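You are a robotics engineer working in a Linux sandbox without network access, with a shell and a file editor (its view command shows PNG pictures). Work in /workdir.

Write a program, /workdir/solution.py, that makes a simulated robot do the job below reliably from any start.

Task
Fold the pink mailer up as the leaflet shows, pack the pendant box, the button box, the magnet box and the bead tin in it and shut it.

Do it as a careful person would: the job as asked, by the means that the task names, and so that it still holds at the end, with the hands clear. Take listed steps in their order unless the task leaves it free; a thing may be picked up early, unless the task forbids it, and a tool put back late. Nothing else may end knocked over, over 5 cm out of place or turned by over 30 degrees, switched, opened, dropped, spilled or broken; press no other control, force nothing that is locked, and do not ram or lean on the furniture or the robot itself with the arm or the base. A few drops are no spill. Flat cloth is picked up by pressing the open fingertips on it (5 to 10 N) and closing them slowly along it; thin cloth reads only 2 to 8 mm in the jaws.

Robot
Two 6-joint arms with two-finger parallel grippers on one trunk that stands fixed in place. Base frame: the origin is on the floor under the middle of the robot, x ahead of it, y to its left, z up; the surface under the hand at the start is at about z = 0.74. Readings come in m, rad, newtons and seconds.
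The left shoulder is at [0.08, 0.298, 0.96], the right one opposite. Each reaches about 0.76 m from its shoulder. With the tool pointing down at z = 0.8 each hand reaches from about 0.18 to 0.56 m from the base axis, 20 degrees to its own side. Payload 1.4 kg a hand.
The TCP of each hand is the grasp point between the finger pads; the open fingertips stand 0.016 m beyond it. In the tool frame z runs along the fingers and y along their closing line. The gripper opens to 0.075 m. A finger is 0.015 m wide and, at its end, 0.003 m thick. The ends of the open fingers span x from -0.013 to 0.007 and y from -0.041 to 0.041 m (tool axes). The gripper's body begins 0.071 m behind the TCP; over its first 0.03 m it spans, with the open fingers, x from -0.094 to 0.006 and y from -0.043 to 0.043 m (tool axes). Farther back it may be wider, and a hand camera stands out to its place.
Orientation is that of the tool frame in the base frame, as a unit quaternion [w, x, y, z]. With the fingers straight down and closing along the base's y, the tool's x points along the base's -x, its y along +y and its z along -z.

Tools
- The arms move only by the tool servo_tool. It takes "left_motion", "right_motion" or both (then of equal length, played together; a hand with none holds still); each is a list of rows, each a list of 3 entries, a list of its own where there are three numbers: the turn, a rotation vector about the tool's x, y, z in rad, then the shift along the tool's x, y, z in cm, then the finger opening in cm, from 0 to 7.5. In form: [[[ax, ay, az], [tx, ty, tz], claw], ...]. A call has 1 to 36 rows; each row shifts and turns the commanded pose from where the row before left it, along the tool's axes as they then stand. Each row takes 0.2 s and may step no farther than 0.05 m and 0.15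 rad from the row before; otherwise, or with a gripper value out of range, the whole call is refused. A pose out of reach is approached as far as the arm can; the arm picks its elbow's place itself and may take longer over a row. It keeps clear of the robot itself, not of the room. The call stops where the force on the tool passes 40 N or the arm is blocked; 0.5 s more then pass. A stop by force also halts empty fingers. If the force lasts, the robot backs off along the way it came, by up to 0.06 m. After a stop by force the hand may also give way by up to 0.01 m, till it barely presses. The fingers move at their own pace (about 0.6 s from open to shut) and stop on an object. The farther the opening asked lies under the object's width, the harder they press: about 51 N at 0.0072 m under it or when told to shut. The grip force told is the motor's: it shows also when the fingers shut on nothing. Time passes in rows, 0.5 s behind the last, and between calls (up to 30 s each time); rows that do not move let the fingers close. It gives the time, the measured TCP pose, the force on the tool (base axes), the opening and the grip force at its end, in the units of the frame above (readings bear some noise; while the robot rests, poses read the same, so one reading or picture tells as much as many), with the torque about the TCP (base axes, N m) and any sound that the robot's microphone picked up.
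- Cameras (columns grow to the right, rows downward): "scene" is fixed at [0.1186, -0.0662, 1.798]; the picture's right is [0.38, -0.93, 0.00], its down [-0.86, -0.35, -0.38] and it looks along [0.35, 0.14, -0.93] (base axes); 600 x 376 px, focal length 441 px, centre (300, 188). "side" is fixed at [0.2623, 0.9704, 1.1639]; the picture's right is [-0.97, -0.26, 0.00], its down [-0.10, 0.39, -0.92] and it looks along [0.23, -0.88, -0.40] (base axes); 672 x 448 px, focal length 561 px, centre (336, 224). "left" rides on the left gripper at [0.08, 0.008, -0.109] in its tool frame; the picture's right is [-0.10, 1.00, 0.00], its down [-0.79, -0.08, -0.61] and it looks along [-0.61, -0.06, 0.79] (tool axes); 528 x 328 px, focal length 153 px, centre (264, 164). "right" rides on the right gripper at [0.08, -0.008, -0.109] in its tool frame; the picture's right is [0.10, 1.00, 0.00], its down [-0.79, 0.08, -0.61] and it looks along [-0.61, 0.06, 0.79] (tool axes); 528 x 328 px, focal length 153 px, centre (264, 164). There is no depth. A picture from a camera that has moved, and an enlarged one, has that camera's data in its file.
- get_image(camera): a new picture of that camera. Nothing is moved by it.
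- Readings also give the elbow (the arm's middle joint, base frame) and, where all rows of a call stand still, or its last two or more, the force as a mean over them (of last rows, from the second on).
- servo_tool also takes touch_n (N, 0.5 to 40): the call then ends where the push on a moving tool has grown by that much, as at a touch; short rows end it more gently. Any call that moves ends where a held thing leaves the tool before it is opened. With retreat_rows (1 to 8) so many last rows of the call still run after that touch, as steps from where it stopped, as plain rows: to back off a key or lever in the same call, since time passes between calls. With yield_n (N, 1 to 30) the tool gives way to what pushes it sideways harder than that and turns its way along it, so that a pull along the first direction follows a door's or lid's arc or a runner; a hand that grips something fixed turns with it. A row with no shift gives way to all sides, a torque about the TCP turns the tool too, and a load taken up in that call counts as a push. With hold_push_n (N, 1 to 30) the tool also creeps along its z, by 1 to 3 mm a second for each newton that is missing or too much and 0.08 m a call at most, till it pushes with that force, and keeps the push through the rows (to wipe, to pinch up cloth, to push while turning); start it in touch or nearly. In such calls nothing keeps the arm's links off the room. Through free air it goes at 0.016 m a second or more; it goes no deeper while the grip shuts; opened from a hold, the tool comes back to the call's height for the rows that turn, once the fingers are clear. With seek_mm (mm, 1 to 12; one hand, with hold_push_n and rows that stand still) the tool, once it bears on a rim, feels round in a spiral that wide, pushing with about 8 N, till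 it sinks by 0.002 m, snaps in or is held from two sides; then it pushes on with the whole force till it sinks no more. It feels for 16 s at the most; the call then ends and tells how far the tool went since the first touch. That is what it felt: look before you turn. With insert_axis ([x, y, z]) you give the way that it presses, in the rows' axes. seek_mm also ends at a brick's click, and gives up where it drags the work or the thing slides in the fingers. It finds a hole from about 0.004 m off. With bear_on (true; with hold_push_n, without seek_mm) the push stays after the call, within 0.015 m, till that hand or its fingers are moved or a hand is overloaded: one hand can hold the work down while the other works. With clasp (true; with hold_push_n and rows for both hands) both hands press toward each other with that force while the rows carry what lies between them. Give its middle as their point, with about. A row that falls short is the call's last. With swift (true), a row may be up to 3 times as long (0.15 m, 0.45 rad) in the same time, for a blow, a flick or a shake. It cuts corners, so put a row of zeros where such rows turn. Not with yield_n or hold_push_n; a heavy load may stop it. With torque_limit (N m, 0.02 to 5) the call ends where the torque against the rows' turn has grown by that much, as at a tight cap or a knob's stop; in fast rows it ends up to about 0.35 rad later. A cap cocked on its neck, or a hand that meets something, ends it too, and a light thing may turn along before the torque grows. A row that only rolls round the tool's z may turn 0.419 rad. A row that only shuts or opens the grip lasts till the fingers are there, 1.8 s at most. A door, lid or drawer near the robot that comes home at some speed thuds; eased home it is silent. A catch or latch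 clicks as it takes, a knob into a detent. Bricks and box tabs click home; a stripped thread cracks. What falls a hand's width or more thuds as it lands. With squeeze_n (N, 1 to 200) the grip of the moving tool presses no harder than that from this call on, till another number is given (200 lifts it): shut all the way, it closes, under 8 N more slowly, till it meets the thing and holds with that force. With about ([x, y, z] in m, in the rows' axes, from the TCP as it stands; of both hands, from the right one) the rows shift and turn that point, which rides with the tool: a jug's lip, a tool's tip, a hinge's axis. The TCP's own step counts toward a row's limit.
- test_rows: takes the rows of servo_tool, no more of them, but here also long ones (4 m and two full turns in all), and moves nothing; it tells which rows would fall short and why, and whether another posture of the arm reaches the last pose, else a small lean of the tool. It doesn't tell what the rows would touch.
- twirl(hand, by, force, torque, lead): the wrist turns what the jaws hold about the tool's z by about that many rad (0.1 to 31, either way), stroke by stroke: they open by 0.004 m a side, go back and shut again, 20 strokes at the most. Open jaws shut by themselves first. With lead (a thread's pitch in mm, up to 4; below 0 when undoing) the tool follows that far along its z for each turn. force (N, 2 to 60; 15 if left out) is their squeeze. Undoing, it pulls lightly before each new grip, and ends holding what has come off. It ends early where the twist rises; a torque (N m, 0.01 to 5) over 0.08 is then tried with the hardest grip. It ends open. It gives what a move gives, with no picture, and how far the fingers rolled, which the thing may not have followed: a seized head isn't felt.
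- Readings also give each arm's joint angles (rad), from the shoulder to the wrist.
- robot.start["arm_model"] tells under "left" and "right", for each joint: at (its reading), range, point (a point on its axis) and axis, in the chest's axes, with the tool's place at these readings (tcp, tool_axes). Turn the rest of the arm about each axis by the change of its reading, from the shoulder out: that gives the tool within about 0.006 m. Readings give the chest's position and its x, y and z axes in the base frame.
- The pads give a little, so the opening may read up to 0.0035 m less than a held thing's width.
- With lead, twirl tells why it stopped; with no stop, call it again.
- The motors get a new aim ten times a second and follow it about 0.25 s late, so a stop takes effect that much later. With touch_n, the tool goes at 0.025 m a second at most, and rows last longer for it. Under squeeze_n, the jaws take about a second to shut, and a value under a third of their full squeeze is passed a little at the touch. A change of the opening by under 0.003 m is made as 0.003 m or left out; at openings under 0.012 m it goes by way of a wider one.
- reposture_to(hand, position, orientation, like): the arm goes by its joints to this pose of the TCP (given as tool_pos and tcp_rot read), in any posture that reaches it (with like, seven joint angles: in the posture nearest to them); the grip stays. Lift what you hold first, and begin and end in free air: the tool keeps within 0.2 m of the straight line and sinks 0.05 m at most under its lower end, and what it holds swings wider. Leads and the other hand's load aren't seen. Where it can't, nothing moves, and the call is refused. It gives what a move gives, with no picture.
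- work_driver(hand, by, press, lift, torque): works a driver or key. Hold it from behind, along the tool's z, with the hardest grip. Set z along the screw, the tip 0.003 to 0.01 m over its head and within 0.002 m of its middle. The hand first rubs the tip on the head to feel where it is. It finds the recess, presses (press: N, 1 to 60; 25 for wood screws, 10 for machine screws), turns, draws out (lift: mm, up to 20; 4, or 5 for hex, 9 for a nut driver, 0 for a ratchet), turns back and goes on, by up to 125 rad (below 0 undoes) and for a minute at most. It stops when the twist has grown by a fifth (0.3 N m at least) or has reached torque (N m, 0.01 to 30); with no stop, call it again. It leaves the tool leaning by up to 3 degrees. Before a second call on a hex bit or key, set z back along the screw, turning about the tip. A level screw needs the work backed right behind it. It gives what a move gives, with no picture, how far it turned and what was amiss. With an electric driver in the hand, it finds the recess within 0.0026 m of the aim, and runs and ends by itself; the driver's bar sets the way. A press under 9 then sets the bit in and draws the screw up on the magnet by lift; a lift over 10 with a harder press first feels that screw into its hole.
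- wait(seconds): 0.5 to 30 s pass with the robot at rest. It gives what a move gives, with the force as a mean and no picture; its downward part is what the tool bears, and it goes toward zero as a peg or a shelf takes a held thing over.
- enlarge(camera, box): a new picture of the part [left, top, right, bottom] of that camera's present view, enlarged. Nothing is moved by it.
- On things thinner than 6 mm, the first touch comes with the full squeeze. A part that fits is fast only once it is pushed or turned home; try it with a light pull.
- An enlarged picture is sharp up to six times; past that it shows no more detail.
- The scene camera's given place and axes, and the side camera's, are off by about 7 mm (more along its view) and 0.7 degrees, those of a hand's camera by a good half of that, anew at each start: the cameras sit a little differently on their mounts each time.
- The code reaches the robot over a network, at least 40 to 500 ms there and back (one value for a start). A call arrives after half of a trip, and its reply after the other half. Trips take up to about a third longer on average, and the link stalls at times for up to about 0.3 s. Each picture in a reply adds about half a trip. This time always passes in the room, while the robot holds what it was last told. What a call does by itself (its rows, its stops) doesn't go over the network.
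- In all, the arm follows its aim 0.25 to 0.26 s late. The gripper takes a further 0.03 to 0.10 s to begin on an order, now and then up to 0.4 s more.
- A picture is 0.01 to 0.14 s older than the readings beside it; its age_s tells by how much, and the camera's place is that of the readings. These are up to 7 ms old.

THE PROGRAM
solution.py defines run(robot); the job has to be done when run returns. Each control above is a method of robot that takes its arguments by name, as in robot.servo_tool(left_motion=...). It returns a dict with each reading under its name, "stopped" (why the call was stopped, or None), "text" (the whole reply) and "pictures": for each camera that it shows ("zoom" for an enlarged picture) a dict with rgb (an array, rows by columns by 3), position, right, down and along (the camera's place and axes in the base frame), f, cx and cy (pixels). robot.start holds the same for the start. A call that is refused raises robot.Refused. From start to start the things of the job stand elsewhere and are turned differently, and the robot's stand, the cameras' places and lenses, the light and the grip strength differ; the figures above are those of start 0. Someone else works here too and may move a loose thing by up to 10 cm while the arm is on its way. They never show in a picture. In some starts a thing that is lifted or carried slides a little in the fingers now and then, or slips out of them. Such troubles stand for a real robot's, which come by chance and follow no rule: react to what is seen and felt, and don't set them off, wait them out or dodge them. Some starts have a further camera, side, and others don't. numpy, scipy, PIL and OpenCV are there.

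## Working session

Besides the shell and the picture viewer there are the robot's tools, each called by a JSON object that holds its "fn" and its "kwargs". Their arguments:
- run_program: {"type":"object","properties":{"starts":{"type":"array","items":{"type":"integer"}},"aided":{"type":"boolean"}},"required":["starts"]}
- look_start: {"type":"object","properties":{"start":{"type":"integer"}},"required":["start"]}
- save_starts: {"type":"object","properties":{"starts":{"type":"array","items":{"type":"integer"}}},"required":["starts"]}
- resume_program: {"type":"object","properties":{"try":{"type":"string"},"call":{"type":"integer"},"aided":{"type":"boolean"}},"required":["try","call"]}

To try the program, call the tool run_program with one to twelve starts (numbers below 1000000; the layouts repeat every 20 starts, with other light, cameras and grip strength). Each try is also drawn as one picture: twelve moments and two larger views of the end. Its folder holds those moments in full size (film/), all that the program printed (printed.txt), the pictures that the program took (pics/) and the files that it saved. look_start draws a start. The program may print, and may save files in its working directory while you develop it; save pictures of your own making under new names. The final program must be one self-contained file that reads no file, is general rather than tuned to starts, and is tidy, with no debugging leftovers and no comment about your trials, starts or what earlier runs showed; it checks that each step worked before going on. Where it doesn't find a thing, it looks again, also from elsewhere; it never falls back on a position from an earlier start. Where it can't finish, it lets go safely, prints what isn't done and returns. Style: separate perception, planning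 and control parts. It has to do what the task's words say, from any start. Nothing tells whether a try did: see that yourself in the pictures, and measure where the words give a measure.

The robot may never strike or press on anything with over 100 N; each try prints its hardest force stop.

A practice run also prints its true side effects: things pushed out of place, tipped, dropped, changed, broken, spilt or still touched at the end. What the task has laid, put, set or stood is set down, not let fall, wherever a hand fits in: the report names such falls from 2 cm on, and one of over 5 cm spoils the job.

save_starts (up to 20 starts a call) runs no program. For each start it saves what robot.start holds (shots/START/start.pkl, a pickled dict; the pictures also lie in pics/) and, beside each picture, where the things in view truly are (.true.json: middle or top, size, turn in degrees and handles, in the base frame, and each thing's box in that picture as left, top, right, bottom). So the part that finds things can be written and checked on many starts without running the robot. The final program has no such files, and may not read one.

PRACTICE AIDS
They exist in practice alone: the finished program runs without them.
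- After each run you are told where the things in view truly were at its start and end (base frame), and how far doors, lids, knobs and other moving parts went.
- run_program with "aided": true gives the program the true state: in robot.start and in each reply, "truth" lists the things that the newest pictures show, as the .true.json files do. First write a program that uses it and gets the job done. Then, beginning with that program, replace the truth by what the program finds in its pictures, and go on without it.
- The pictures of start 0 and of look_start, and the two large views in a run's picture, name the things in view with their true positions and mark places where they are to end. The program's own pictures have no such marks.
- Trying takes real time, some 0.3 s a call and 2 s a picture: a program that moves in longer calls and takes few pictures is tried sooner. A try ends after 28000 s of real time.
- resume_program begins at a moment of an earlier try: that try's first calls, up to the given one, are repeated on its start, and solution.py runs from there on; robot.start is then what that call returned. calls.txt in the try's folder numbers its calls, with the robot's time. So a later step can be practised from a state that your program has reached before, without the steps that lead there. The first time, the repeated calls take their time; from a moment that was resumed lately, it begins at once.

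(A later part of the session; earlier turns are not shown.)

```bash
cd /workdir && cat src/60_fold.py src/70_close.py src/80_job.py
```

```text
class Folding(Moves):
    """Steps 1 to 5 of the leaflet."""

    def crease_side(self, hand, y, forward=0.0, goal=95.0, push=8.0, w=50.0):
        """Lifts the flat inner wall by the friction of one finger's pad against its edge, and so creases its fold."""
        arms, s, radius = self.arms, SIDE[hand], 77.5
        finger = -s

        def at(out, up, inward=0.0, upward=0.0, lean=12.0):
            pose = self.box.tool((s * out, y, up), (-s * tan(lean), tan(forward), -1), FRONTWARD, w, finger)
            return self.exerting(hand, pose, (-s * inward, 0, upward), finger)

        arms.go(hand, at(INNER_EDGE + 14, 100), at(INNER_EDGE + 14, 10))
        arms.go(hand, at(INNER_EDGE + 12, 0), at(INNER_EDGE + 12, 0, 0, -8), speed=50)
        table = self.box.local(arms.tip(hand, finger))[2]
        say(self, "table %.1f" % table, (hand, finger))
        arms.go(hand, at(INNER_EDGE + 10, table, 2, -3), at(INNER_EDGE - 2, table, 3, -3), at(INNER_EDGE - 2, table, 6, -4), speed=50)
        edge = s * self.box.local(arms.tip(hand, finger))[0]
        say(self, "edge %.1f" % edge, (hand, finger))

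        def lifted(a):
            along, across = np.interp(a, (0, 15, 35, 45, 60, 95), (push, 14, 14, 8, 5, 3)), 1.8 * min(1, a / 20)
            return at(edge - radius * (1 - cos(a)), table + radius * sin(a),
                      along * cos(a) + across * sin(a), across * cos(a) - along * sin(a), np.interp(a, (0, 25, 45, 95), (12, 2, 2, 22)))

        arms.go(hand, at(edge, table, 0.8 * push, -5), at(edge, table, push, -2), *[lifted(a) for a in (2, 5, 10, 20, 30)], speed=70)
        say(self, "lift 30", (hand, finger))
        arms.go(hand, lifted(36), lifted(42), speed=60)
        say(self, "lift 42", (hand, finger), OTHER[hand])
        arms.go(hand, *[lifted(a) for a in np.linspace(50, goal, 6)], speed=80)
        arms.wait(2)
        say(self, "creased", (hand, finger))
        arms.go(hand, at(225, 85, lean=24), at(255, 130, lean=20))
        self.box.folds.update({hand + " top": 7, hand + " inner": 31})

    def carry(self, x):
        self.box = Mailer((x, 0, TABLE), -90, self.box.folds)
        self.arms.go("left", on_handle(self.box), speed=100)
        say(self, "carried", "left")

    def crease_by_ear(self, wall, goal, bend=45.0, slope=17.0):
        """The left hand lifts the blank, so that the right one can pinch an ear and turn the wall up by it."""
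        arms, box = self.arms, self.box
        ready = offset(box, on_ear(box, wall, 0, bend, 50, 6), (6, 0, 0))
        aside = offset(box, ready, (50, 0, 8))
        arms.move({"left": [on_handle(box), on_handle(box, 0, slope)], "right": [shifted(aside, 110 * UP), shifted(aside, 60 * UP)]})
        tipped(self, slope)
        arms.go("right", aside, ready, speed=100)
        say(self, "astride", "left", "right")
        moving(self, wall)
        tipped(self, 0)
        arms.move({"left": [on_handle(box)], "right": [on_ear(box, wall, 0, bend, 50, 2)]}, speed=120)
        arms.go("right", *[on_ear(box, wall, 0, bend, w, 2) for w in (40, 30, 20, 10)], on_ear(box, wall, 0, bend))
        arms.wait(0.5)
        say(self, "ear held", "left", "right")
        arms.go("right", *[shifted(on_ear(box, wall, a, bend), -UP) for a in np.linspace(0, goal, 9)[1:]], speed=100)
        arms.wait(3)
        say(self, wall + " creased", "left", "right")
        rest = (goal - 15) * 0.62
        arms.go("right", on_ear(box, wall, rest + 15, bend), on_ear(box, wall, rest + 4, bend - 12), speed=100)
        self.let_go("right", depth=38)
        box.folds.update({wall: rest - 3, f"right {wall} ear": 0.7 * (bend - 15)})
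        moving(self)

    def raise_back(self, goal=147.0):
        arms, box = self.arms, self.box

        def at(a, torque=0.0):
            pose, lever = behind_back_wall(box, a)
            return self.exerting("right", pose, torque / lever * vec(0, -sin(a), cos(a)))

        start = box.folds["back"]
        self.pin("left", -145, 0, 28)
        under = at(start - 8)
        arms.go("right", offset(box, under, (150, -60, 50)), offset(box, under, (120, 0, 0)), under)
        moving(self, "back")
        arms.go("right", *[at(a, 250) for a in (start + 5, 45, 60, 70, 80, 90, 100, 110, 118, 125, 132)], speed=120)
        say(self, "back 132", "right")
        arms.go("right", at(140, 350), at(goal, 600), speed=50)
        say(self, "back", "right")
        arms.settle("right", at(goal))
        arms.wait(4)
        say(self, "dwelt", "right", "left")
        arms.go("right", *[at(a) for a in (132, 125, 118, 105, 90, 75)], offset(box, at(75), (200, 0, 0)))
        box.folds.update({"back": 85, "right back ear": 0})
        moving(self)
        self.lift_off("left")
        self.rest()

    def raise_front(self, goal=151.0):
        arms, box = self.arms, self.box

        def at(a, force=0.0):
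            return self.exerting("right", before_front_wall(box, a), force * vec(0, sin(a), cos(a)))

        start = box.folds["front"]
        self.pin("left", -145, 0, 28)
        arms.go("right", offset(box, at(start), (0, -10, 100)), offset(box, at(start), (0, -18, 25)), offset(box, at(start), (0, -14, 0)))
        moving(self, "front")
        for angles in (np.linspace(start, 70, 4), (80, 90, 105, 120, 132)):
            arms.go("right", *[at(a, 4) for a in angles], speed=80)
            say(self, "front %d" % angles[-1], "right")
        arms.go("right", at(140, 5), at(goal, 9), speed=50)
        say(self, "front", "right")
        arms.settle("right", at(goal))
        arms.wait(4)
        say(self, "dwelt", "right", "left")
        arms.go("right", *[at(a) for a in (130, 110, 90, 75)], offset(box, at(75), (0, -10, 80)))
        box.folds.update({"front": 85, "right front ear": 0})
        moving(self)

    def push_round(self, hand, pose_at, angles, force=2.0, dwell=4.0):
        """Takes a fingertip along an arc against a fold, and stays at its end while the fold takes a set."""
        arms = self.arms
        along = [unit(fingertip(pose_at(a + 1)) - fingertip(pose_at(a))) for a in angles]
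        arms.go(hand, *[loaded(hand, pose_at(a), force * way) for a, way in zip(angles, along)], speed=70)
        say(self, "pushed to %d" % angles[-1], hand)
        arms.settle(hand, pose_at(angles[-1]))
        arms.wait(dwell)
        say(self, "dwelt", hand, OTHER[hand])

    def start_back_ear(self, hand, goal=105.0):
        arms, box, s = self.arms, self.box, SIDE[hand]
        start = box.folds[hand + " back ear"]
        behind = under_wing(box, hand, start, 22)
        arms.go(hand, offset(box, behind, (s * 65, 0, 100)), offset(box, behind, (s * 60, 0, 20)), behind)
        moving(self, hand + " back ear")
        self.push_round(hand, lambda a: under_wing(box, hand, a), np.linspace(start, goal, 7), dwell=2)
        clear = under_wing(box, hand, 45, 12)
        arms.go(hand, under_wing(box, hand, 75), clear, offset(box, clear, (s * 45, 0, 25)), offset(box, clear, (s * 60, -20, 80)))
        box.folds[hand + " back ear"] = 56
        moving(self)

    def fold_ear(self, hand, wall, goal=150.0):
        arms, box, s = self.arms, self.box, SIDE[hand]
        ear = f"{hand} {wall} ear"
        start = box.folds[ear]
        ready = outside_ear(box, hand, wall, start, 13)
        arms.go(hand, offset(box, backed(ready, 80), (0, 0, 30)), backed(ready, 70), ready)
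        moving(self, ear)
        self.push_round(hand, lambda a: outside_ear(box, hand, wall, a), np.linspace(start, goal, 2 + int((goal - start) / 18)))
        clear = outside_ear(box, hand, wall, 85, 10)
        arms.go(hand, *[outside_ear(box, hand, wall, a) for a in (130, 110, 95)], clear, backed(clear, 80), speed=120)
        box.folds[ear] = 89
        moving(self)

    def hold(self, hand):
        """Takes the mailer by a finished side wall, or else by the front wall."""
        box = self.box
        self.held = on_side_wall(box, hand, 0, 12, 46) if box.folds[hand + " inner"] > 80 else on_front_wall(box, hand)
        if np.linalg.norm(self.arms.tip(hand) - fingertip(self.held)) > 15:
            self.grip(hand, self.held)
        else:
            self.arms.go(hand, self.held._replace(w=self.arms.aim(hand).w), self.held)
        miss = self.arms.tip(hand) - fingertip(self.held)
        self.held_at = box.local(self.arms.tip(hand) - self.held.R[:, 1] * (miss @ self.held.R[:, 1]))
        self.track(hand)

    def track(self, holder):
        """The mailer goes with the hand that holds it."""
        self.box.origin[:2] += (self.arms.tip(holder) - self.box.world(self.held_at))[:2]

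    def against_hold(self, hand, poses, forces, finger=0, **options):
        """Takes a hand through poses in which it exerts these forces, while the other hand bears them."""
        forces = np.broadcast_to(forces, (len(poses), 3))
        return self.arms.move({hand: [self.exerting(hand, pose, force, finger) for pose, force in zip(poses, forces)],
                               OTHER[hand]: [self.exerting(OTHER[hand], self.held, -force) for force in forces]}, **options)

    def right_back_wall(self, hand, goal=92.0, w=44.0):
        """Turns the back wall upright by a folded ear, and keeps hold of that."""
        arms, box = self.arms, self.box
        start = box.folds["back"]
        self.grip(hand, on_back_ear(box, hand, start), w)
        moving(self, "back")
        arms.go(hand, *[on_back_ear(box, hand, a) for a in np.linspace(start, goal, 4)[1:]], speed=60)
        arms.settle(hand, on_back_ear(box, hand, goal))
        say(self, "upright", hand, OTHER[hand])
        box.folds.update({"back": goal, hand + " back ear": 90})
        moving(self)

    def crease_outer(self, hand, goal=78.0):
        """Turns the outer wall up by the creased inner one."""
        arms, box, s = self.arms, self.box, SIDE[hand]
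        fold = box.folds[hand + " top"] + box.folds[hand + " inner"]
        self.grip(hand, on_inner(box, hand, 0, fold))
        moving(self, hand + " outer")
        angles = np.linspace(0, goal, 8)[1:]
        self.against_hold(hand, [on_inner(box, hand, a, 34 - a / 6) for a in angles], [1.5 * vec(-s * sin(a), 0, cos(a)) for a in angles], speed=120)
        arms.wait(3)
        say(self, "outer creased", hand, OTHER[hand])
        self.against_hold(hand, [on_inner(box, hand, a, 34 - a / 6) for a in (66, 55, 44)], (0, 0, 0), speed=120)
        self.let_go(hand, depth=35)
        say(self, "let go", hand)
        box.folds.update(with_side(box, hand, 41, 27).folds)
        moving(self)

    def roll_side(self, hand):
        """Raises the outer wall, turns the inner one over the ears, and squeezes the two together."""
        arms, box, s = self.arms, self.box, SIDE[hand]
        self.hold(OTHER[hand])
        self.crease_outer(hand)
        ready = offset(box, scooping(box, hand, 42), (s * 100, 0, 0))
        arms.go(hand, offset(box, ready, (0, 0, 60)), ready)
        moving(self, hand + " outer")
        self.against_hold(hand, [scooping(box, hand, 42)], (-s * 1.5, 0, 0), -s, speed=100)
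        say(self, "scoop", (hand, -s), OTHER[hand])
        self.against_hold(hand, [scooping(box, hand, a) for a in (52, 62, 72, 81, 90)], [(-s * f, 0, 0) for f in (2, 2.5, 3, 3.5, 4)], -s, speed=70)
        say(self, "scooped", (hand, -s), OTHER[hand])
        self.track(OTHER[hand])
        self.against_hold(hand, [squeezing(box, hand, fold) for fold in (95, 105, 120, 135, 150, 160)], (-s * 3, 0, 0), -s, speed=70)
        self.track(OTHER[hand])
        self.against_hold(hand, [over_side_wall(box, hand, w, z) for w, z in ((26, 27), (16, 24))], (-s * 1, 0, 0), speed=60)
        self.track(OTHER[hand])
        say(self, "rolled", hand, OTHER[hand])
        box.folds.update(with_side(box, hand, 90, 180).folds)
        moving(self)

    def lock_side(self, hand):
        """Presses the rolled wall down with the palm, while the inner finger brings its tab over the slot."""
        arms, box = self.arms, self.box

        def pressing(force, roll):
            return loaded(hand, over_side_wall(box, hand, 12, 9, roll), -force * UP, point=PALM)

        arms.heard = ""
        for force, roll in ((15, 4), (19, 6), (22, 8)):
            arms.go(hand, over_side_wall(box, hand, 12, 18), speed=40)
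            say(self, "closed", hand, OTHER[hand])
            for way in ([(4, 0), (force, 0)], [(force, roll / 2)], [(force, roll)], [(force + 3, 0)]):
                stopped = arms.go(hand, *[pressing(*p) for p in way], speed=40, spin=10, may_stop=True)
                say(self, "press %s %s" % way[-1], hand)
                if stopped or "click" in arms.heard:
                    break
            arms.go(hand, pressing(0, 0), over_side_wall(box, hand, 16, 13), speed=80)
            arms.go(hand, over_side_wall(box, hand, 16, 22), speed=40)
            say(self, "eased", hand)
            if "click" in arms.heard:
                return
        raise Failure("the tab of the %s wall did not click home" % hand)


class Closing(Folding):
    """Steps 6 and 7 of the leaflet."""

    def move_box(self, x):
        self.hold("left")
        self.box = Mailer((x, 0, TABLE), -90, self.box.folds)
        self.held = on_side_wall(self.box, "left", 0, 12, 46)
        self.arms.go("left", self.held, speed=100)
        self.arms.settle("left", self.held)

    def fold_wing(self, hand, goal=163.0):
        """Sweeps a wing round with one finger, by opening and shutting the hand, while the other finger backs the lid."""
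        arms, box = self.arms, self.box
        start = box.folds[hand + " wing"]
        ready = round_wing(box, hand, start, 14)
        arms.go(hand, offset(box, backed(ready, 65), (0, -40, 0)), backed(ready, 45), ready)
        moving(self, hand + " wing")
        for angles in (np.linspace(start, 90, 7), np.linspace(105, goal, 5)):
            arms.go(hand, *[round_wing(box, hand, a) for a in angles], speed=50)
            say(self, "wing %d" % angles[-1], (hand, SIDE[hand]), OTHER[hand])
        arms.wait(4)
        say(self, "dwelt", hand)
        clear = round_wing(box, hand, 80)
        arms.go(hand, *[round_wing(box, hand, a) for a in (145, 125, 105)], clear, backed(clear, 60), speed=100)
        box.folds[hand + " wing"] = 98
        moving(self)

    def press_rim(self, hand, force=14):
        pose = on_rim(self.box, hand)
        self.arms.go(hand, shifted(backed(pose, 70), 20 * UP), shifted(pose, 10 * UP))
        self.arms.settle(hand, shifted(pose, 10 * UP))
        self.arms.go(hand, pose, loaded(hand, pose, -force * UP), speed=50)
        say(self, "rim", hand)

    def fold_tuck(self, hand, goal=101.0):
        arms, box = self.arms, self.box
        now = vec(*[box.folds[name] for name in ("back", "lid", "tuck")])
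        moving(self, "back")
        arms.go(hand, *[on_tuck(with_lid(box, *folds), hand) for folds in np.linspace(now, (83, -15, goal), 8)[1:]], speed=100)
        arms.wait(4)
        say(self, "tuck", hand, OTHER[hand])
        arms.go(hand, *[on_tuck(with_lid(box, *folds), hand) for folds in ((84, -8, 80), (85, -2, 62))], speed=100)
        self.let_go(hand, depth=45)
        box.folds.update({"back": 85, "lid": -2, "tuck": 57})
        moving(self)

    def shut_lid(self, hand):
        """With the back wall leaning back, the tuck's tip passes well behind the front wall."""
        arms, box = self.arms, self.box
        ready = over_ridge(box, hand, 8, 12)
        arms.go(hand, offset(box, backed(ready, 40), (0, -10, 15)), ready)
        moving(self, "back")
        now = [box.folds[name] for name in ("back", "lid", "tuck")] + [8]
        for first, last in ((now, (85, 6, 85, 2)), ((85, 6, 85, 2), (84, 14, 107, -2)), ((84, 14, 107, -2), (84, 40, 109, 15)), ((84, 40, 109, 15), (84, 63, 108, 30))):
            arms.go(hand, *[over_ridge(with_lid(box, *state[:3]), hand, state[3]) for state in np.linspace(first, last, 4)[1:]], speed=60)
            say(self, "ridge %s" % (last,), (hand, SIDE[hand]), OTHER[hand])
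            snap(self, (0, 0, 110), 300)
        arms.go(hand, *[on_lid(with_lid(box, 84, 63, 102), hand, tilt, w) for tilt, w in ((27, 56), (20, 65), (12, 74))], speed=60)
        say(self, "opened", (hand, -SIDE[hand]))
        arms.go(hand, *[on_lid(with_lid(box, *folds), hand, tilt, 74) for *folds, tilt in ((86, 72, 97, 4), (88, 81, 93, -2), (90, 90, 90, -8))], speed=50)
        say(self, "down", (hand, -SIDE[hand]))
        shut = on_lid(with_lid(box, 90, 90, 90), hand, -8, 74)
        arms.go(hand, self.exerting(hand, shut, (0, -2, -7), -SIDE[hand]), speed=40)
        arms.wait(4)
        say(self, "pressed", (hand, -SIDE[hand]))
        snap(self, (0, 0, 60), 250)
        box.folds.update({"back": 90, "lid": 90, "tuck": 90})
        self.lift_off(*HANDS, height=70)
        self.rest()


class Job(Closing):
    def survey(self):
        """Looks at the flat blank from several postures, which shows the errors of arms and cameras."""
        stations = ((330, 300, 170, 5, 0, 0), (420, 250, 90, 35, 10, 0), (300, 130, 110, 5, 25, 70), (450, 130, 120, 15, 0, 80),
                    (320, 200, 70, 20, 15, 20))
        for x, y, z, lean, forward, roll in stations:
            poses = {}
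            for hand, s in SIDE.items():
                R = axes((tan(forward), s * tan(lean), -1), (-cos(roll), -s * sin(roll), 0))
                poses[hand] = [Pose(vec(x, -s * y, TABLE + z), R, 75.0)]
            self.arms.move(poses)
            self.box = self.eyes.find_flat(self.box)
```

```bash
cd /workdir && cat dev/devx.py dev/dry.py dev/chk.py dev/lg.sh
```

```text
# ---- development aids
import os, sys, glob, pickle, builtins, time
np.set_printoptions(precision=1,suppress=True,linewidth=220)
def log(*a):
    if os.environ.get('DRY'): builtins.print(*a); return
    with open('log.txt','a') as f: builtins.print(*a,file=f)
def startno():
    m=re.search(r'start(\d+)',os.getcwd()); return int(m.group(1)) if m else int(os.environ.get('START',16))
TN={'front wall':'front','back wall':'back','lid':'lid','tuck flap':'tuck'}
for _h in HANDS: TN.update({_h+' front ear':_h+' front ear',_h+' back ear':_h+' back ear',_h+' lid wing':_h+' wing',_h+' outer wall':_h+' outer',_h+' wall top':_h+' top',_h+' inner wall':_h+' inner'})
def short(n): return {'front':'FW','back':'BW','lid':'LID','tuck':'TK'}.get(n) or ''.join(w[0] for w in n.split()).upper()
class Spy:
    """wraps the robot: keeps truth, counts calls, records"""
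    def __init__(s,robot):
        s.r=robot; s.start=robot.start; s.Refused=robot.Refused; s.n=0; s.things={}; s.fresh={}; s.rec=[]; s.note(robot.start); s.last=robot.start
    def note(s,r):
        if r.get('truth'):
            s.fresh={t['name']:t for t in r['truth']}; s.things.update(s.fresh)
    def folds(s,fresh=True): return {TN[n[12:]]:t['now'] for n,t in (s.fresh if fresh else s.things).items() if 'now' in t and n[12:] in TN}
    def __getattr__(s,name):
        def f(**k):
            r=getattr(s.r,name)(**k); s.n+=1; s.note(r)
            if 'time' in r: s.last=r
            extra=[l for l in r['text'].split('\n') if l and not re.match(r'(time|left_|right_|chest|left joints|right joints|stops so far|picture|camera)',l) and 'changed by as much' not in l]
            if extra and name not in('get_image','enlarge'): log('   [%d]'%s.n,' / '.join(extra)[:260])
            return r
        return f
def truth(s):
    """true base pose in my frame"""
    m=s.fresh.get('pink mailer')
    if not m: return None
    G=s.__dict__.get('gauge',np.eye(4)); return apply(G,np.array(m['centre'])*1000),m['yaw']+np.degrees(np.arctan2(G[1,0],G[0,0])),m['tilt']
def say(job,tag,*hands):
    if os.environ.get('DRY'): return
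    s=job.arms.robot; a=job.arms; o='%d t%.0f %s'%(s.n,a.reading['time'],tag); b=job.box; M=b.frame()[:3,:3]
    I=lambda v:','.join('%d'%x for x in np.round(v))
    for h in hands:
        f=0
        if isinstance(h,tuple): h,f=h
        p=a.pose(h); o+=' |%s %s lag %s F %s'%(h[0],I(b.local(fingertip(p,f))),I(a.lag(h)@M),I(a.force(h)@M))+(' w%.0f'%p.w if p.w>2 else '')
    m=truth(s)
    if m:
        d=b.local(m[0]); dy=wrap(m[1]-b.yaw)
        if np.abs(d[:2]).max()>1.5 or abs(dy)>.6 or m[2]: o+=' |box %s %+.0f t%s'%(I(d),dy,m[2])
    seen=s.__dict__.setdefault('said',{}); ch={n:v for n,v in s.folds().items() if abs(v-seen.get(n,0))>1.5}; seen.update(ch)
    log(o,'|',' '.join('%s=%.0f'%(short(n),v) for n,v in ch.items()))
def seen(eyes,fit):
    s=eyes.arms.robot; m=s.fresh.get('pink mailer'); b=fit.box; o='   see %d (%.0f,%.0f,%.1f) sc %.2f'%(s.n,*b.origin[:2],b.yaw,fit.score())
    if m and 'scene' in [n[0] for n in fit.names]:
        s.gauge=b.frame()@np.linalg.inv(Mailer((m['centre'][0]*1000,m['centre'][1]*1000,TABLE),m['yaw']).frame())
    elif m: t=truth(s); o+=' miss %s %.1f'%(b.local(t[0])[:2],wrap(t[1]-b.yaw))
    T=s.folds(False)
    o+=' '+' '.join('%s=%.0f/%.0f'%(short(n),v,T.get(n,0)) for n,v in b.folds.items() if (n in fit.names and abs(v)>3) or abs(v-T.get(n,0))>3)
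    log(o)
    s.looks=s.__dict__.get('looks',0)+1
    pickle.dump(dict(views=[dict(rgb=v.rgb.astype(np.uint8),f=v.f,centre=v.centre,given=v.given,name=v.name,pose=v.pose and tuple(v.pose),hidden=np.packbits(v.hidden)) for v in fit.views],errors=fit.known,
        start=(fit.start.origin,fit.start.yaw,fit.start.folds),truth=truth(s),folds=T,things=s.things,gauge=s.__dict__.get('gauge')),open('see_%03d.pkl'%s.n,'wb'))
def tipped(job,a): job.tipped=a
def moving(job,*names): job.moving=names
def snap(job,X=(0,0,50),size=450,cam='side'):
    s=job.arms.robot
    if os.environ.get('DRY'): return s.snap(job)
    if 'cams' not in s.__dict__: s.cams=dict(s.start['pictures'])
    if cam not in s.cams or cam in HANDS: 
        try: s.cams[cam]=s.get_image(camera=cam)['pictures'][cam]
        except s.Refused: return snap(job,X,size,'scene')
        if cam in HANDS: return
    p=s.cams[cam]; d=job.box.world(X)/1000-p['position']; z=d@p['along']; H,W=p['rgb'].shape[:2]
    u=np.array([p['cx']+p['f']*(d@p['right'])/z,p['cy']+p['f']*(d@p['down'])/z]); hh=min(H/2,size/2000*p['f']/z); hw=hh*W/H
    u=np.clip(u,[hw,hh],[W-hw,H-hh]); s.enlarge(camera=cam,box=[int(u[0]-hw),int(u[1]-hh),int(u[0]+hw),int(u[1]+hh)])
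def checkpoint(job,tag):
    s=job.arms.robot
    if os.environ.get('DRY'): log('== ',tag); return
    st=dict(tag=tag,n=s.n,time=s.last['time'],told={h:tuple(v) for h,v in job.arms.told.items()},errors=job.arms.errors,doubt=job.eyes.doubt,gauge=s.__dict__.get('gauge'),whole=job.eyes.whole.__dict__,box=job.box and (job.box.origin,job.box.yaw,job.box.folds),things=s.things,said=s.__dict__.get('said',{}),
            cams={k:v for k,v in s.__dict__.get('cams',s.start['pictures']).items() if k in('side','scene')},extra={k:v for k,v in job.__dict__.items() if k in('items','scene','held_at')},held=tuple(job.__dict__.get('held') or ()))
    pickle.dump(st,open('ck_%03d_%s_t%.2f.pkl'%(s.n,tag,st['time']),'wb')); log('== checkpoint',tag,'call',s.n,'t%.0f'%st['time'])
def begin(robot):
    s=Spy(robot); t=robot.start['time']
    if t<1: return Job(s),None
    best=None
    for f in sorted(glob.glob('/workdir/runs/*_start%d/ck_*.pkl'%startno()),reverse=True):
        tt=float(f.split('_t')[-1][:-4])
        if best is None or abs(tt-t)<abs(best[0]-t)-1e-6: best=tt,f
    st=pickle.load(open(best[1],'rb')); assert abs(st['time']-t)<4,(st['time'],t)
    if 'left_tool_pos' not in s.start: s.start={**s.start,**robot.wait(seconds=.5)}; st['n']+=1
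    job=Job.__new__(Job); a=job.arms=Arms(s); a.errors=st['errors']; a.told={h:Pose(*v) for h,v in st['told'].items()}
    e=job.eyes=Eyes.__new__(Eyes); e.arms=a; e.errors=a.errors; e.doubt=st['doubt']; e.whole=View.__new__(View); e.whole.__dict__.update(st['whole'])
    job.box=Mailer(*st['box']); s.things={**st['things'],**s.things}; s.said=st['said']; s.cams=st['cams']; s.n=st['n']; s.gauge=st['gauge']; job.__dict__.update(st['extra']); job.held=st.get('held') and Pose(*st['held'])
    log('resumed at',st['tag'],st['n']); return job,st['tag']
def stages(job,at,steps):
    names=[n for n,f in steps]; stop=open('/workdir/dev/stop').read().strip() if not os.environ.get('DRY') else ''
    for n,f in steps[names.index(at) if at else 0:]:
        try:
            checkpoint(job,n)
            if n==stop or f is None: return
            f()
        except Exception as e:
            import traceback; log('FAILURE',repr(e),[(x.name,x.lineno) for x in traceback.extract_tb(e.__traceback__)[-4:]]); return
    checkpoint(job,'end')
def loadsee(f):
    d=pickle.load(open(f,'rb')); V=[]
    for x in d['views']:
        v=View(dict(rgb=x['rgb'],f=x['f'],cx=x['centre'][0],cy=x['centre'][1],right=x['given'][:3,0],down=x['given'][:3,1],along=x['given'][:3,2],position=x['given'][:3,3]/1000),x['name'],x['pose'] and Pose(*x['pose']))
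        v.hidden=np.unpackbits(x['hidden'])[:v.hidden.size].reshape(v.hidden.shape); v.camera=v.placed(d['errors']); V.append(v)
    d['views']=V; d['start']=Mailer(*d['start']); return d
def overlay(view,box,scale=1):
    img=np.ascontiguousarray(np.clip(view.rgb,0,255).astype(np.uint8)[...,::-1]); img[view.hidden>0]=img[view.hidden>0]*.6+np.array([60,0,0])
    img=cv2.resize(img,None,fx=scale,fy=scale,interpolation=cv2.INTER_CUBIC)
    i,px,n,d=pink_borders(view,box)
    if len(i):
        o,w=find_steps(view,px,n,np.clip(2.5*d,2.5,80))
        for p,oo,ww,dd in zip(px,o,w,d): cv2.circle(img,tuple(((p*scale-.5)*16).astype(int)),20,(0,255,0) if ww>.4 and abs(oo)<1.8*np.hypot(.5,.8*dd) else (255,0,0),-1,cv2.LINE_AA,4)
    return img
def loadpic(f):
    import json; from PIL import Image
    d=json.load(open(f[:-4]+'.json')); d['rgb']=np.array(Image.open(f).convert('RGB')); return d
def sheet(ims,cols,out='/workdir/pics/m.png'):
    H=max(i.shape[0] for i in ims); W=max(i.shape[1] for i in ims); ims=[np.pad(i,((0,H-i.shape[0]),(0,W-i.shape[1]),(0,0))) for i in ims]; ims+=[ims[0]*0]*(-len(ims)%cols)
    cv2.imwrite(out,np.vstack([np.hstack(ims[i:i+cols]) for i in range(0,len(ims),cols)]))
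"""dry.py x y yaw [from] : runs solution.py on an ideal robot and reports reach / clearance problems"""
import os,sys; os.environ['DRY']='1'
sys.path[:0]=['/workdir','/workdir/dev']
import numpy as np, cv2, builtins
import card as C, model as M, solution as S
from scipy.spatial.transform import Rotation as Rot
KEY={'front':'FW','back':'BW','lid':'L','tuck':'TF'}
for h in S.HANDS:
    k=h[0].upper(); KEY.update({h+' front ear':k+'FE',h+' back ear':k+'BE',h+' wing':k+'LW',h+' outer':k+'OW',h+' top':k+'WT',h+' inner':k+'IW'})
def F_of(job):
    box=job.box; t=job.__dict__.get('tipped',0); f=dict(box.folds)
    T0=box.frame()@S.nudge(S.vec(0,0,0,0,t,0),S.vec(241,0,0)); T0[:3,3]/=1000
    return C.frames({KEY[n]:v for n,v in f.items()},T0)
def below(names): return [KEY[n] for n in KEY if any(m==n or m in (S.PANELS[n].parent,S.PANELS[S.PANELS[n].parent].parent,'back'*(n=='tuck' or 'wing' in n)) for m in names)]
def report(P,job):
    out={}; B={}; F=F_of(job); skip=below(job.__dict__.get('moving',()))
    for h,p in P.items():
        q,m=S.joints_for(h,p); B[h]=M.bodies(h,np.radians(q),p.w/1000)
        out[h[0]+' ik']=(m-6,'%.0f J%d'%(m,np.argmin(np.minimum(q-S.JOINT_LOW,S.JOINT_HIGH-q))+1))
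        lo=C.lowest([b for b in B[h] if b[0] not in('f+','f-')]); out[h[0]+' low']=((lo[0]-.74)*1000-25,'%.0f %s'%((lo[0]-.74)*1000,lo[1]))
        pts=np.vstack([M.ap(T,s.P) for k,s,T in B[h] if k not in('upper',)]); d=np.maximum(pts[:,0]-.13,np.maximum(.80-pts[:,2],pts[:,2]-.87)).min()*1000
        out[h[0]+' stand']=(d-50,'%.0f'%d)
        for n,v in C.clear(B[h],F).items():
            if n in skip or (v[1] in('f+','f-') and np.abs(F[n][2,2])>.99): continue
            out['%s %s'%(h[0],n)]=(v[0]*1000-5,'%.0f %s'%(v[0]*1000,v[1]))
    d=M.dist(B['left'],B['right']); out['gap']=(d[0]*1000-15,'%.0f %s %s'%(d[0]*1000,d[1],d[2]))
    return out
class Fake:
    class Refused(Exception): pass
    def __init__(s,x,y,yaw):
        s.P={'left':S.Pose(S.vec(290,269,951),S.TOOL_DOWN,75.),'right':S.Pose(S.vec(303,-385,950),S.TOOL_DOWN,75.)}; s.t=0; s.job=None; s.shots=[]; s.on=True
        s.start=s.reply(); s.start['truth']=[dict(name='pink mailer',centre=[x,y,.741],yaw=yaw,tilt=0)]; s.start['pictures']={}
    def reply(s,stopped=None):
        r=dict(time=s.t,text='heard: click',stopped=stopped)
        for h,p in s.P.items():
            x,y,z,w=Rot.from_matrix(p.R).as_quat(); low=min(S.fingertip(p,f)[2] for f in(1,-1))
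            r.update({h+'_tool_pos':(p.p+S.UP*max(0,740-low))/1000,h+'_tcp_rot':[w,x,y,z],h+'_grip_width':p.w/1000,h+'_contact_force':[0,0,0]})
        return r
    def wait(s,seconds): s.t+=seconds; return s.reply()
    def real(s): return {h:p._replace(p=p.p+S.UP*max(0,740-min(S.fingertip(p,f)[2] for f in(1,-1)))) for h,p in s.P.items()}
    def servo_tool(s,left_motion=None,right_motion=None,touch_n=None,**k):
        mo={h:m for h,m in(('left',left_motion),('right',right_motion)) if m}; n=len(next(iter(mo.values()))); worst={}; stopped=None; s.t+=.8
        for i in range(n):
            s.t+=.2
            for h,m in mo.items():
                p=s.P[h]; p=S.Pose(p.p+p.R@np.array(m[i][1])*10,p.R@S.turn(np.degrees(m[i][0])),m[i][2]*10)
                low=min(S.fingertip(p,f)[2] for f in(1,-1))
                if touch_n and low<741.5: p=p._replace(p=p.p+S.UP*(741.5-low)); stopped='row %d'%(i+1)
                s.P[h]=p
            if s.on and (i%2==1 or i==n-1 or stopped):
                for key,v in report(s.real(),s.job).items():
                    if v[0]<0 and v[0]<worst.get(key,(0,))[0]: worst[key]=(v[0],v[1]+'@%d/%d'%(i+1,n))
            if stopped: break
        seen=s.__dict__.setdefault('seen',{}); worst={k:v for k,v in worst.items() if v[0]<seen.get(k,3)-3}; seen.update({k:v[0] for k,v in worst.items()})
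        if worst:
            f=sys._getframe()
            while f and (f.f_code.co_name in('servo_tool','f','call','play','move','go','shift','touch_down','settle')): f=f.f_back
            builtins.print('  !%s:%d'%(f.f_code.co_name,f.f_lineno),'; '.join('%s %s'%(k,v[1]) for k,v in worst.items()))
        return s.reply(stopped)
    def snap(s,job):
        if s.on: s.shots.append(({h:(p.p/1000,p.R,p.w/1000) for h,p in s.real().items()},F_of(job)))
if __name__=='__main__':
    x,y,yaw=map(float,sys.argv[1:4]); r=Fake(x,y,yaw); only=sys.argv[4].split(',') if len(sys.argv)>4 else None
    S.say=lambda *a:None; S.snap=lambda job,*a,**k:r.snap(job)
    def ck(job,tag):
        job.moving=()
        r.on=only is None or tag in only; r.seen={}
        if r.on: builtins.print('==',tag,'t%.0f'%r.t)
    S.checkpoint=ck
    class E:
        def __init__(s,a): pass
        def find_flat(s,box=None): return box
        def follow(s,box,*a,**k): return box
    S.Eyes=E; init=S.Job.__init__
    def new(self,*a): init(self,*a); r.job=self; self.box=S.Mailer((x,y,740),yaw)
    S.Job.__init__=new
    S.log=lambda *a:None; S.run(r); builtins.print('time',round(r.t))
    if len(sys.argv)>5:
        im=[C.views(P,F,sys.argv[5],W=330,H=270) for P,F in r.shots]; k=max(1,4//len(sys.argv[5]))
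        im+=[im[0]*0]*(-len(im)%k); cv2.imwrite('/workdir/pics/m.png',np.vstack([np.hstack(im[i:i+k]) for i in range(0,len(im),k)]))
"""design checks: chk(tag, box, left=pose, right=pose, touch=[panels the fingers may touch])"""
import os,sys; os.environ['DRY']='1'; sys.path[:0]=['/workdir','/workdir/dev']
import numpy as np, cv2, card as C, model as M, solution as S
from solution import *
from dry import KEY
SHOTS=[]
def FF(box):
    T0=box.frame().copy(); T0[:3,3]/=1000; return C.frames({KEY[n]:v for n,v in box.folds.items()},T0)
def chk(tag,box,show=False,lim=8,**P):
    F=FF(box); o=str(tag); B={}
    for h,p in P.items():
        q,m=S.joints_for(h,p); B[h]=M.bodies(h,np.radians(q),p.w/1000)
        o+=' |%s'%h[0]
        if m<15: o+=' IK%.0f(J%d)'%(m,np.argmin(np.minimum(q-S.JOINT_LOW,S.JOINT_HIGH-q))+1)
        lo=C.lowest([b for b in B[h] if b[0] not in('f+','f-')])
        if lo[0]<.77: o+=' low%.0f'%((lo[0]-.74)*1000)
        lo=C.lowest([b for b in B[h] if b[0] in('f+','f-')])
        if lo[0]<.748: o+=' flow%.0f'%((lo[0]-.74)*1000)
        pts=np.vstack([M.ap(T,s.P) for k,s,T in B[h] if k!='upper']); d=np.maximum(pts[:,0]-.13,np.maximum(.80-pts[:,2],pts[:,2]-.87)).min()*1000
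        if d<60: o+=' STAND%.0f'%d
        for grp,l in (([b for b in B[h] if b[0] in('f+','f-')],lim/2),([b for b in B[h] if b[0] not in('f+','f-')],lim*1.5)):
            for n,v in C.clear(grp,F).items():
                if v[0]*1000<l: o+=' %s:%s=%.0f'%(n,v[1],v[0]*1000)
    if len(B)==2:
        d=M.dist(B['left'],B['right'])
        if d[0]<.045: o+=' | gap %.0f %s %s'%(d[0]*1000,d[1],d[2])
    print(o)
    if show: SHOTS.append(({h:(p.p/1000,p.R,p.w/1000) for h,p in P.items()},F))
def draw(which='fs',W=330,H=270):
    im=[C.views(P,F,which,W=W,H=H) for P,F in SHOTS]; k=max(1,4//len(which))
    im+=[im[0]*0]*(-len(im)%k); cv2.imwrite('/workdir/pics/m.png',np.vstack([np.hstack(im[i:i+k]) for i in range(0,len(im),k)]))
#!/bin/bash
# lg.sh [from-stage] : logs of the newest run
cd /workdir/runs; n=$(ls | tail -1 | cut -d_ -f1)
for d in ${n}_start*; do echo "#### $d"; if [ -n "$1" ]; then sed -n "/checkpoint $1/,\$p" $d/log.txt; else cat $d/log.txt; fi | sed 's/hand out of reach, approached as far as the arm can/OOR/; s/== checkpoint/==/' | cut -c1-200; done
```

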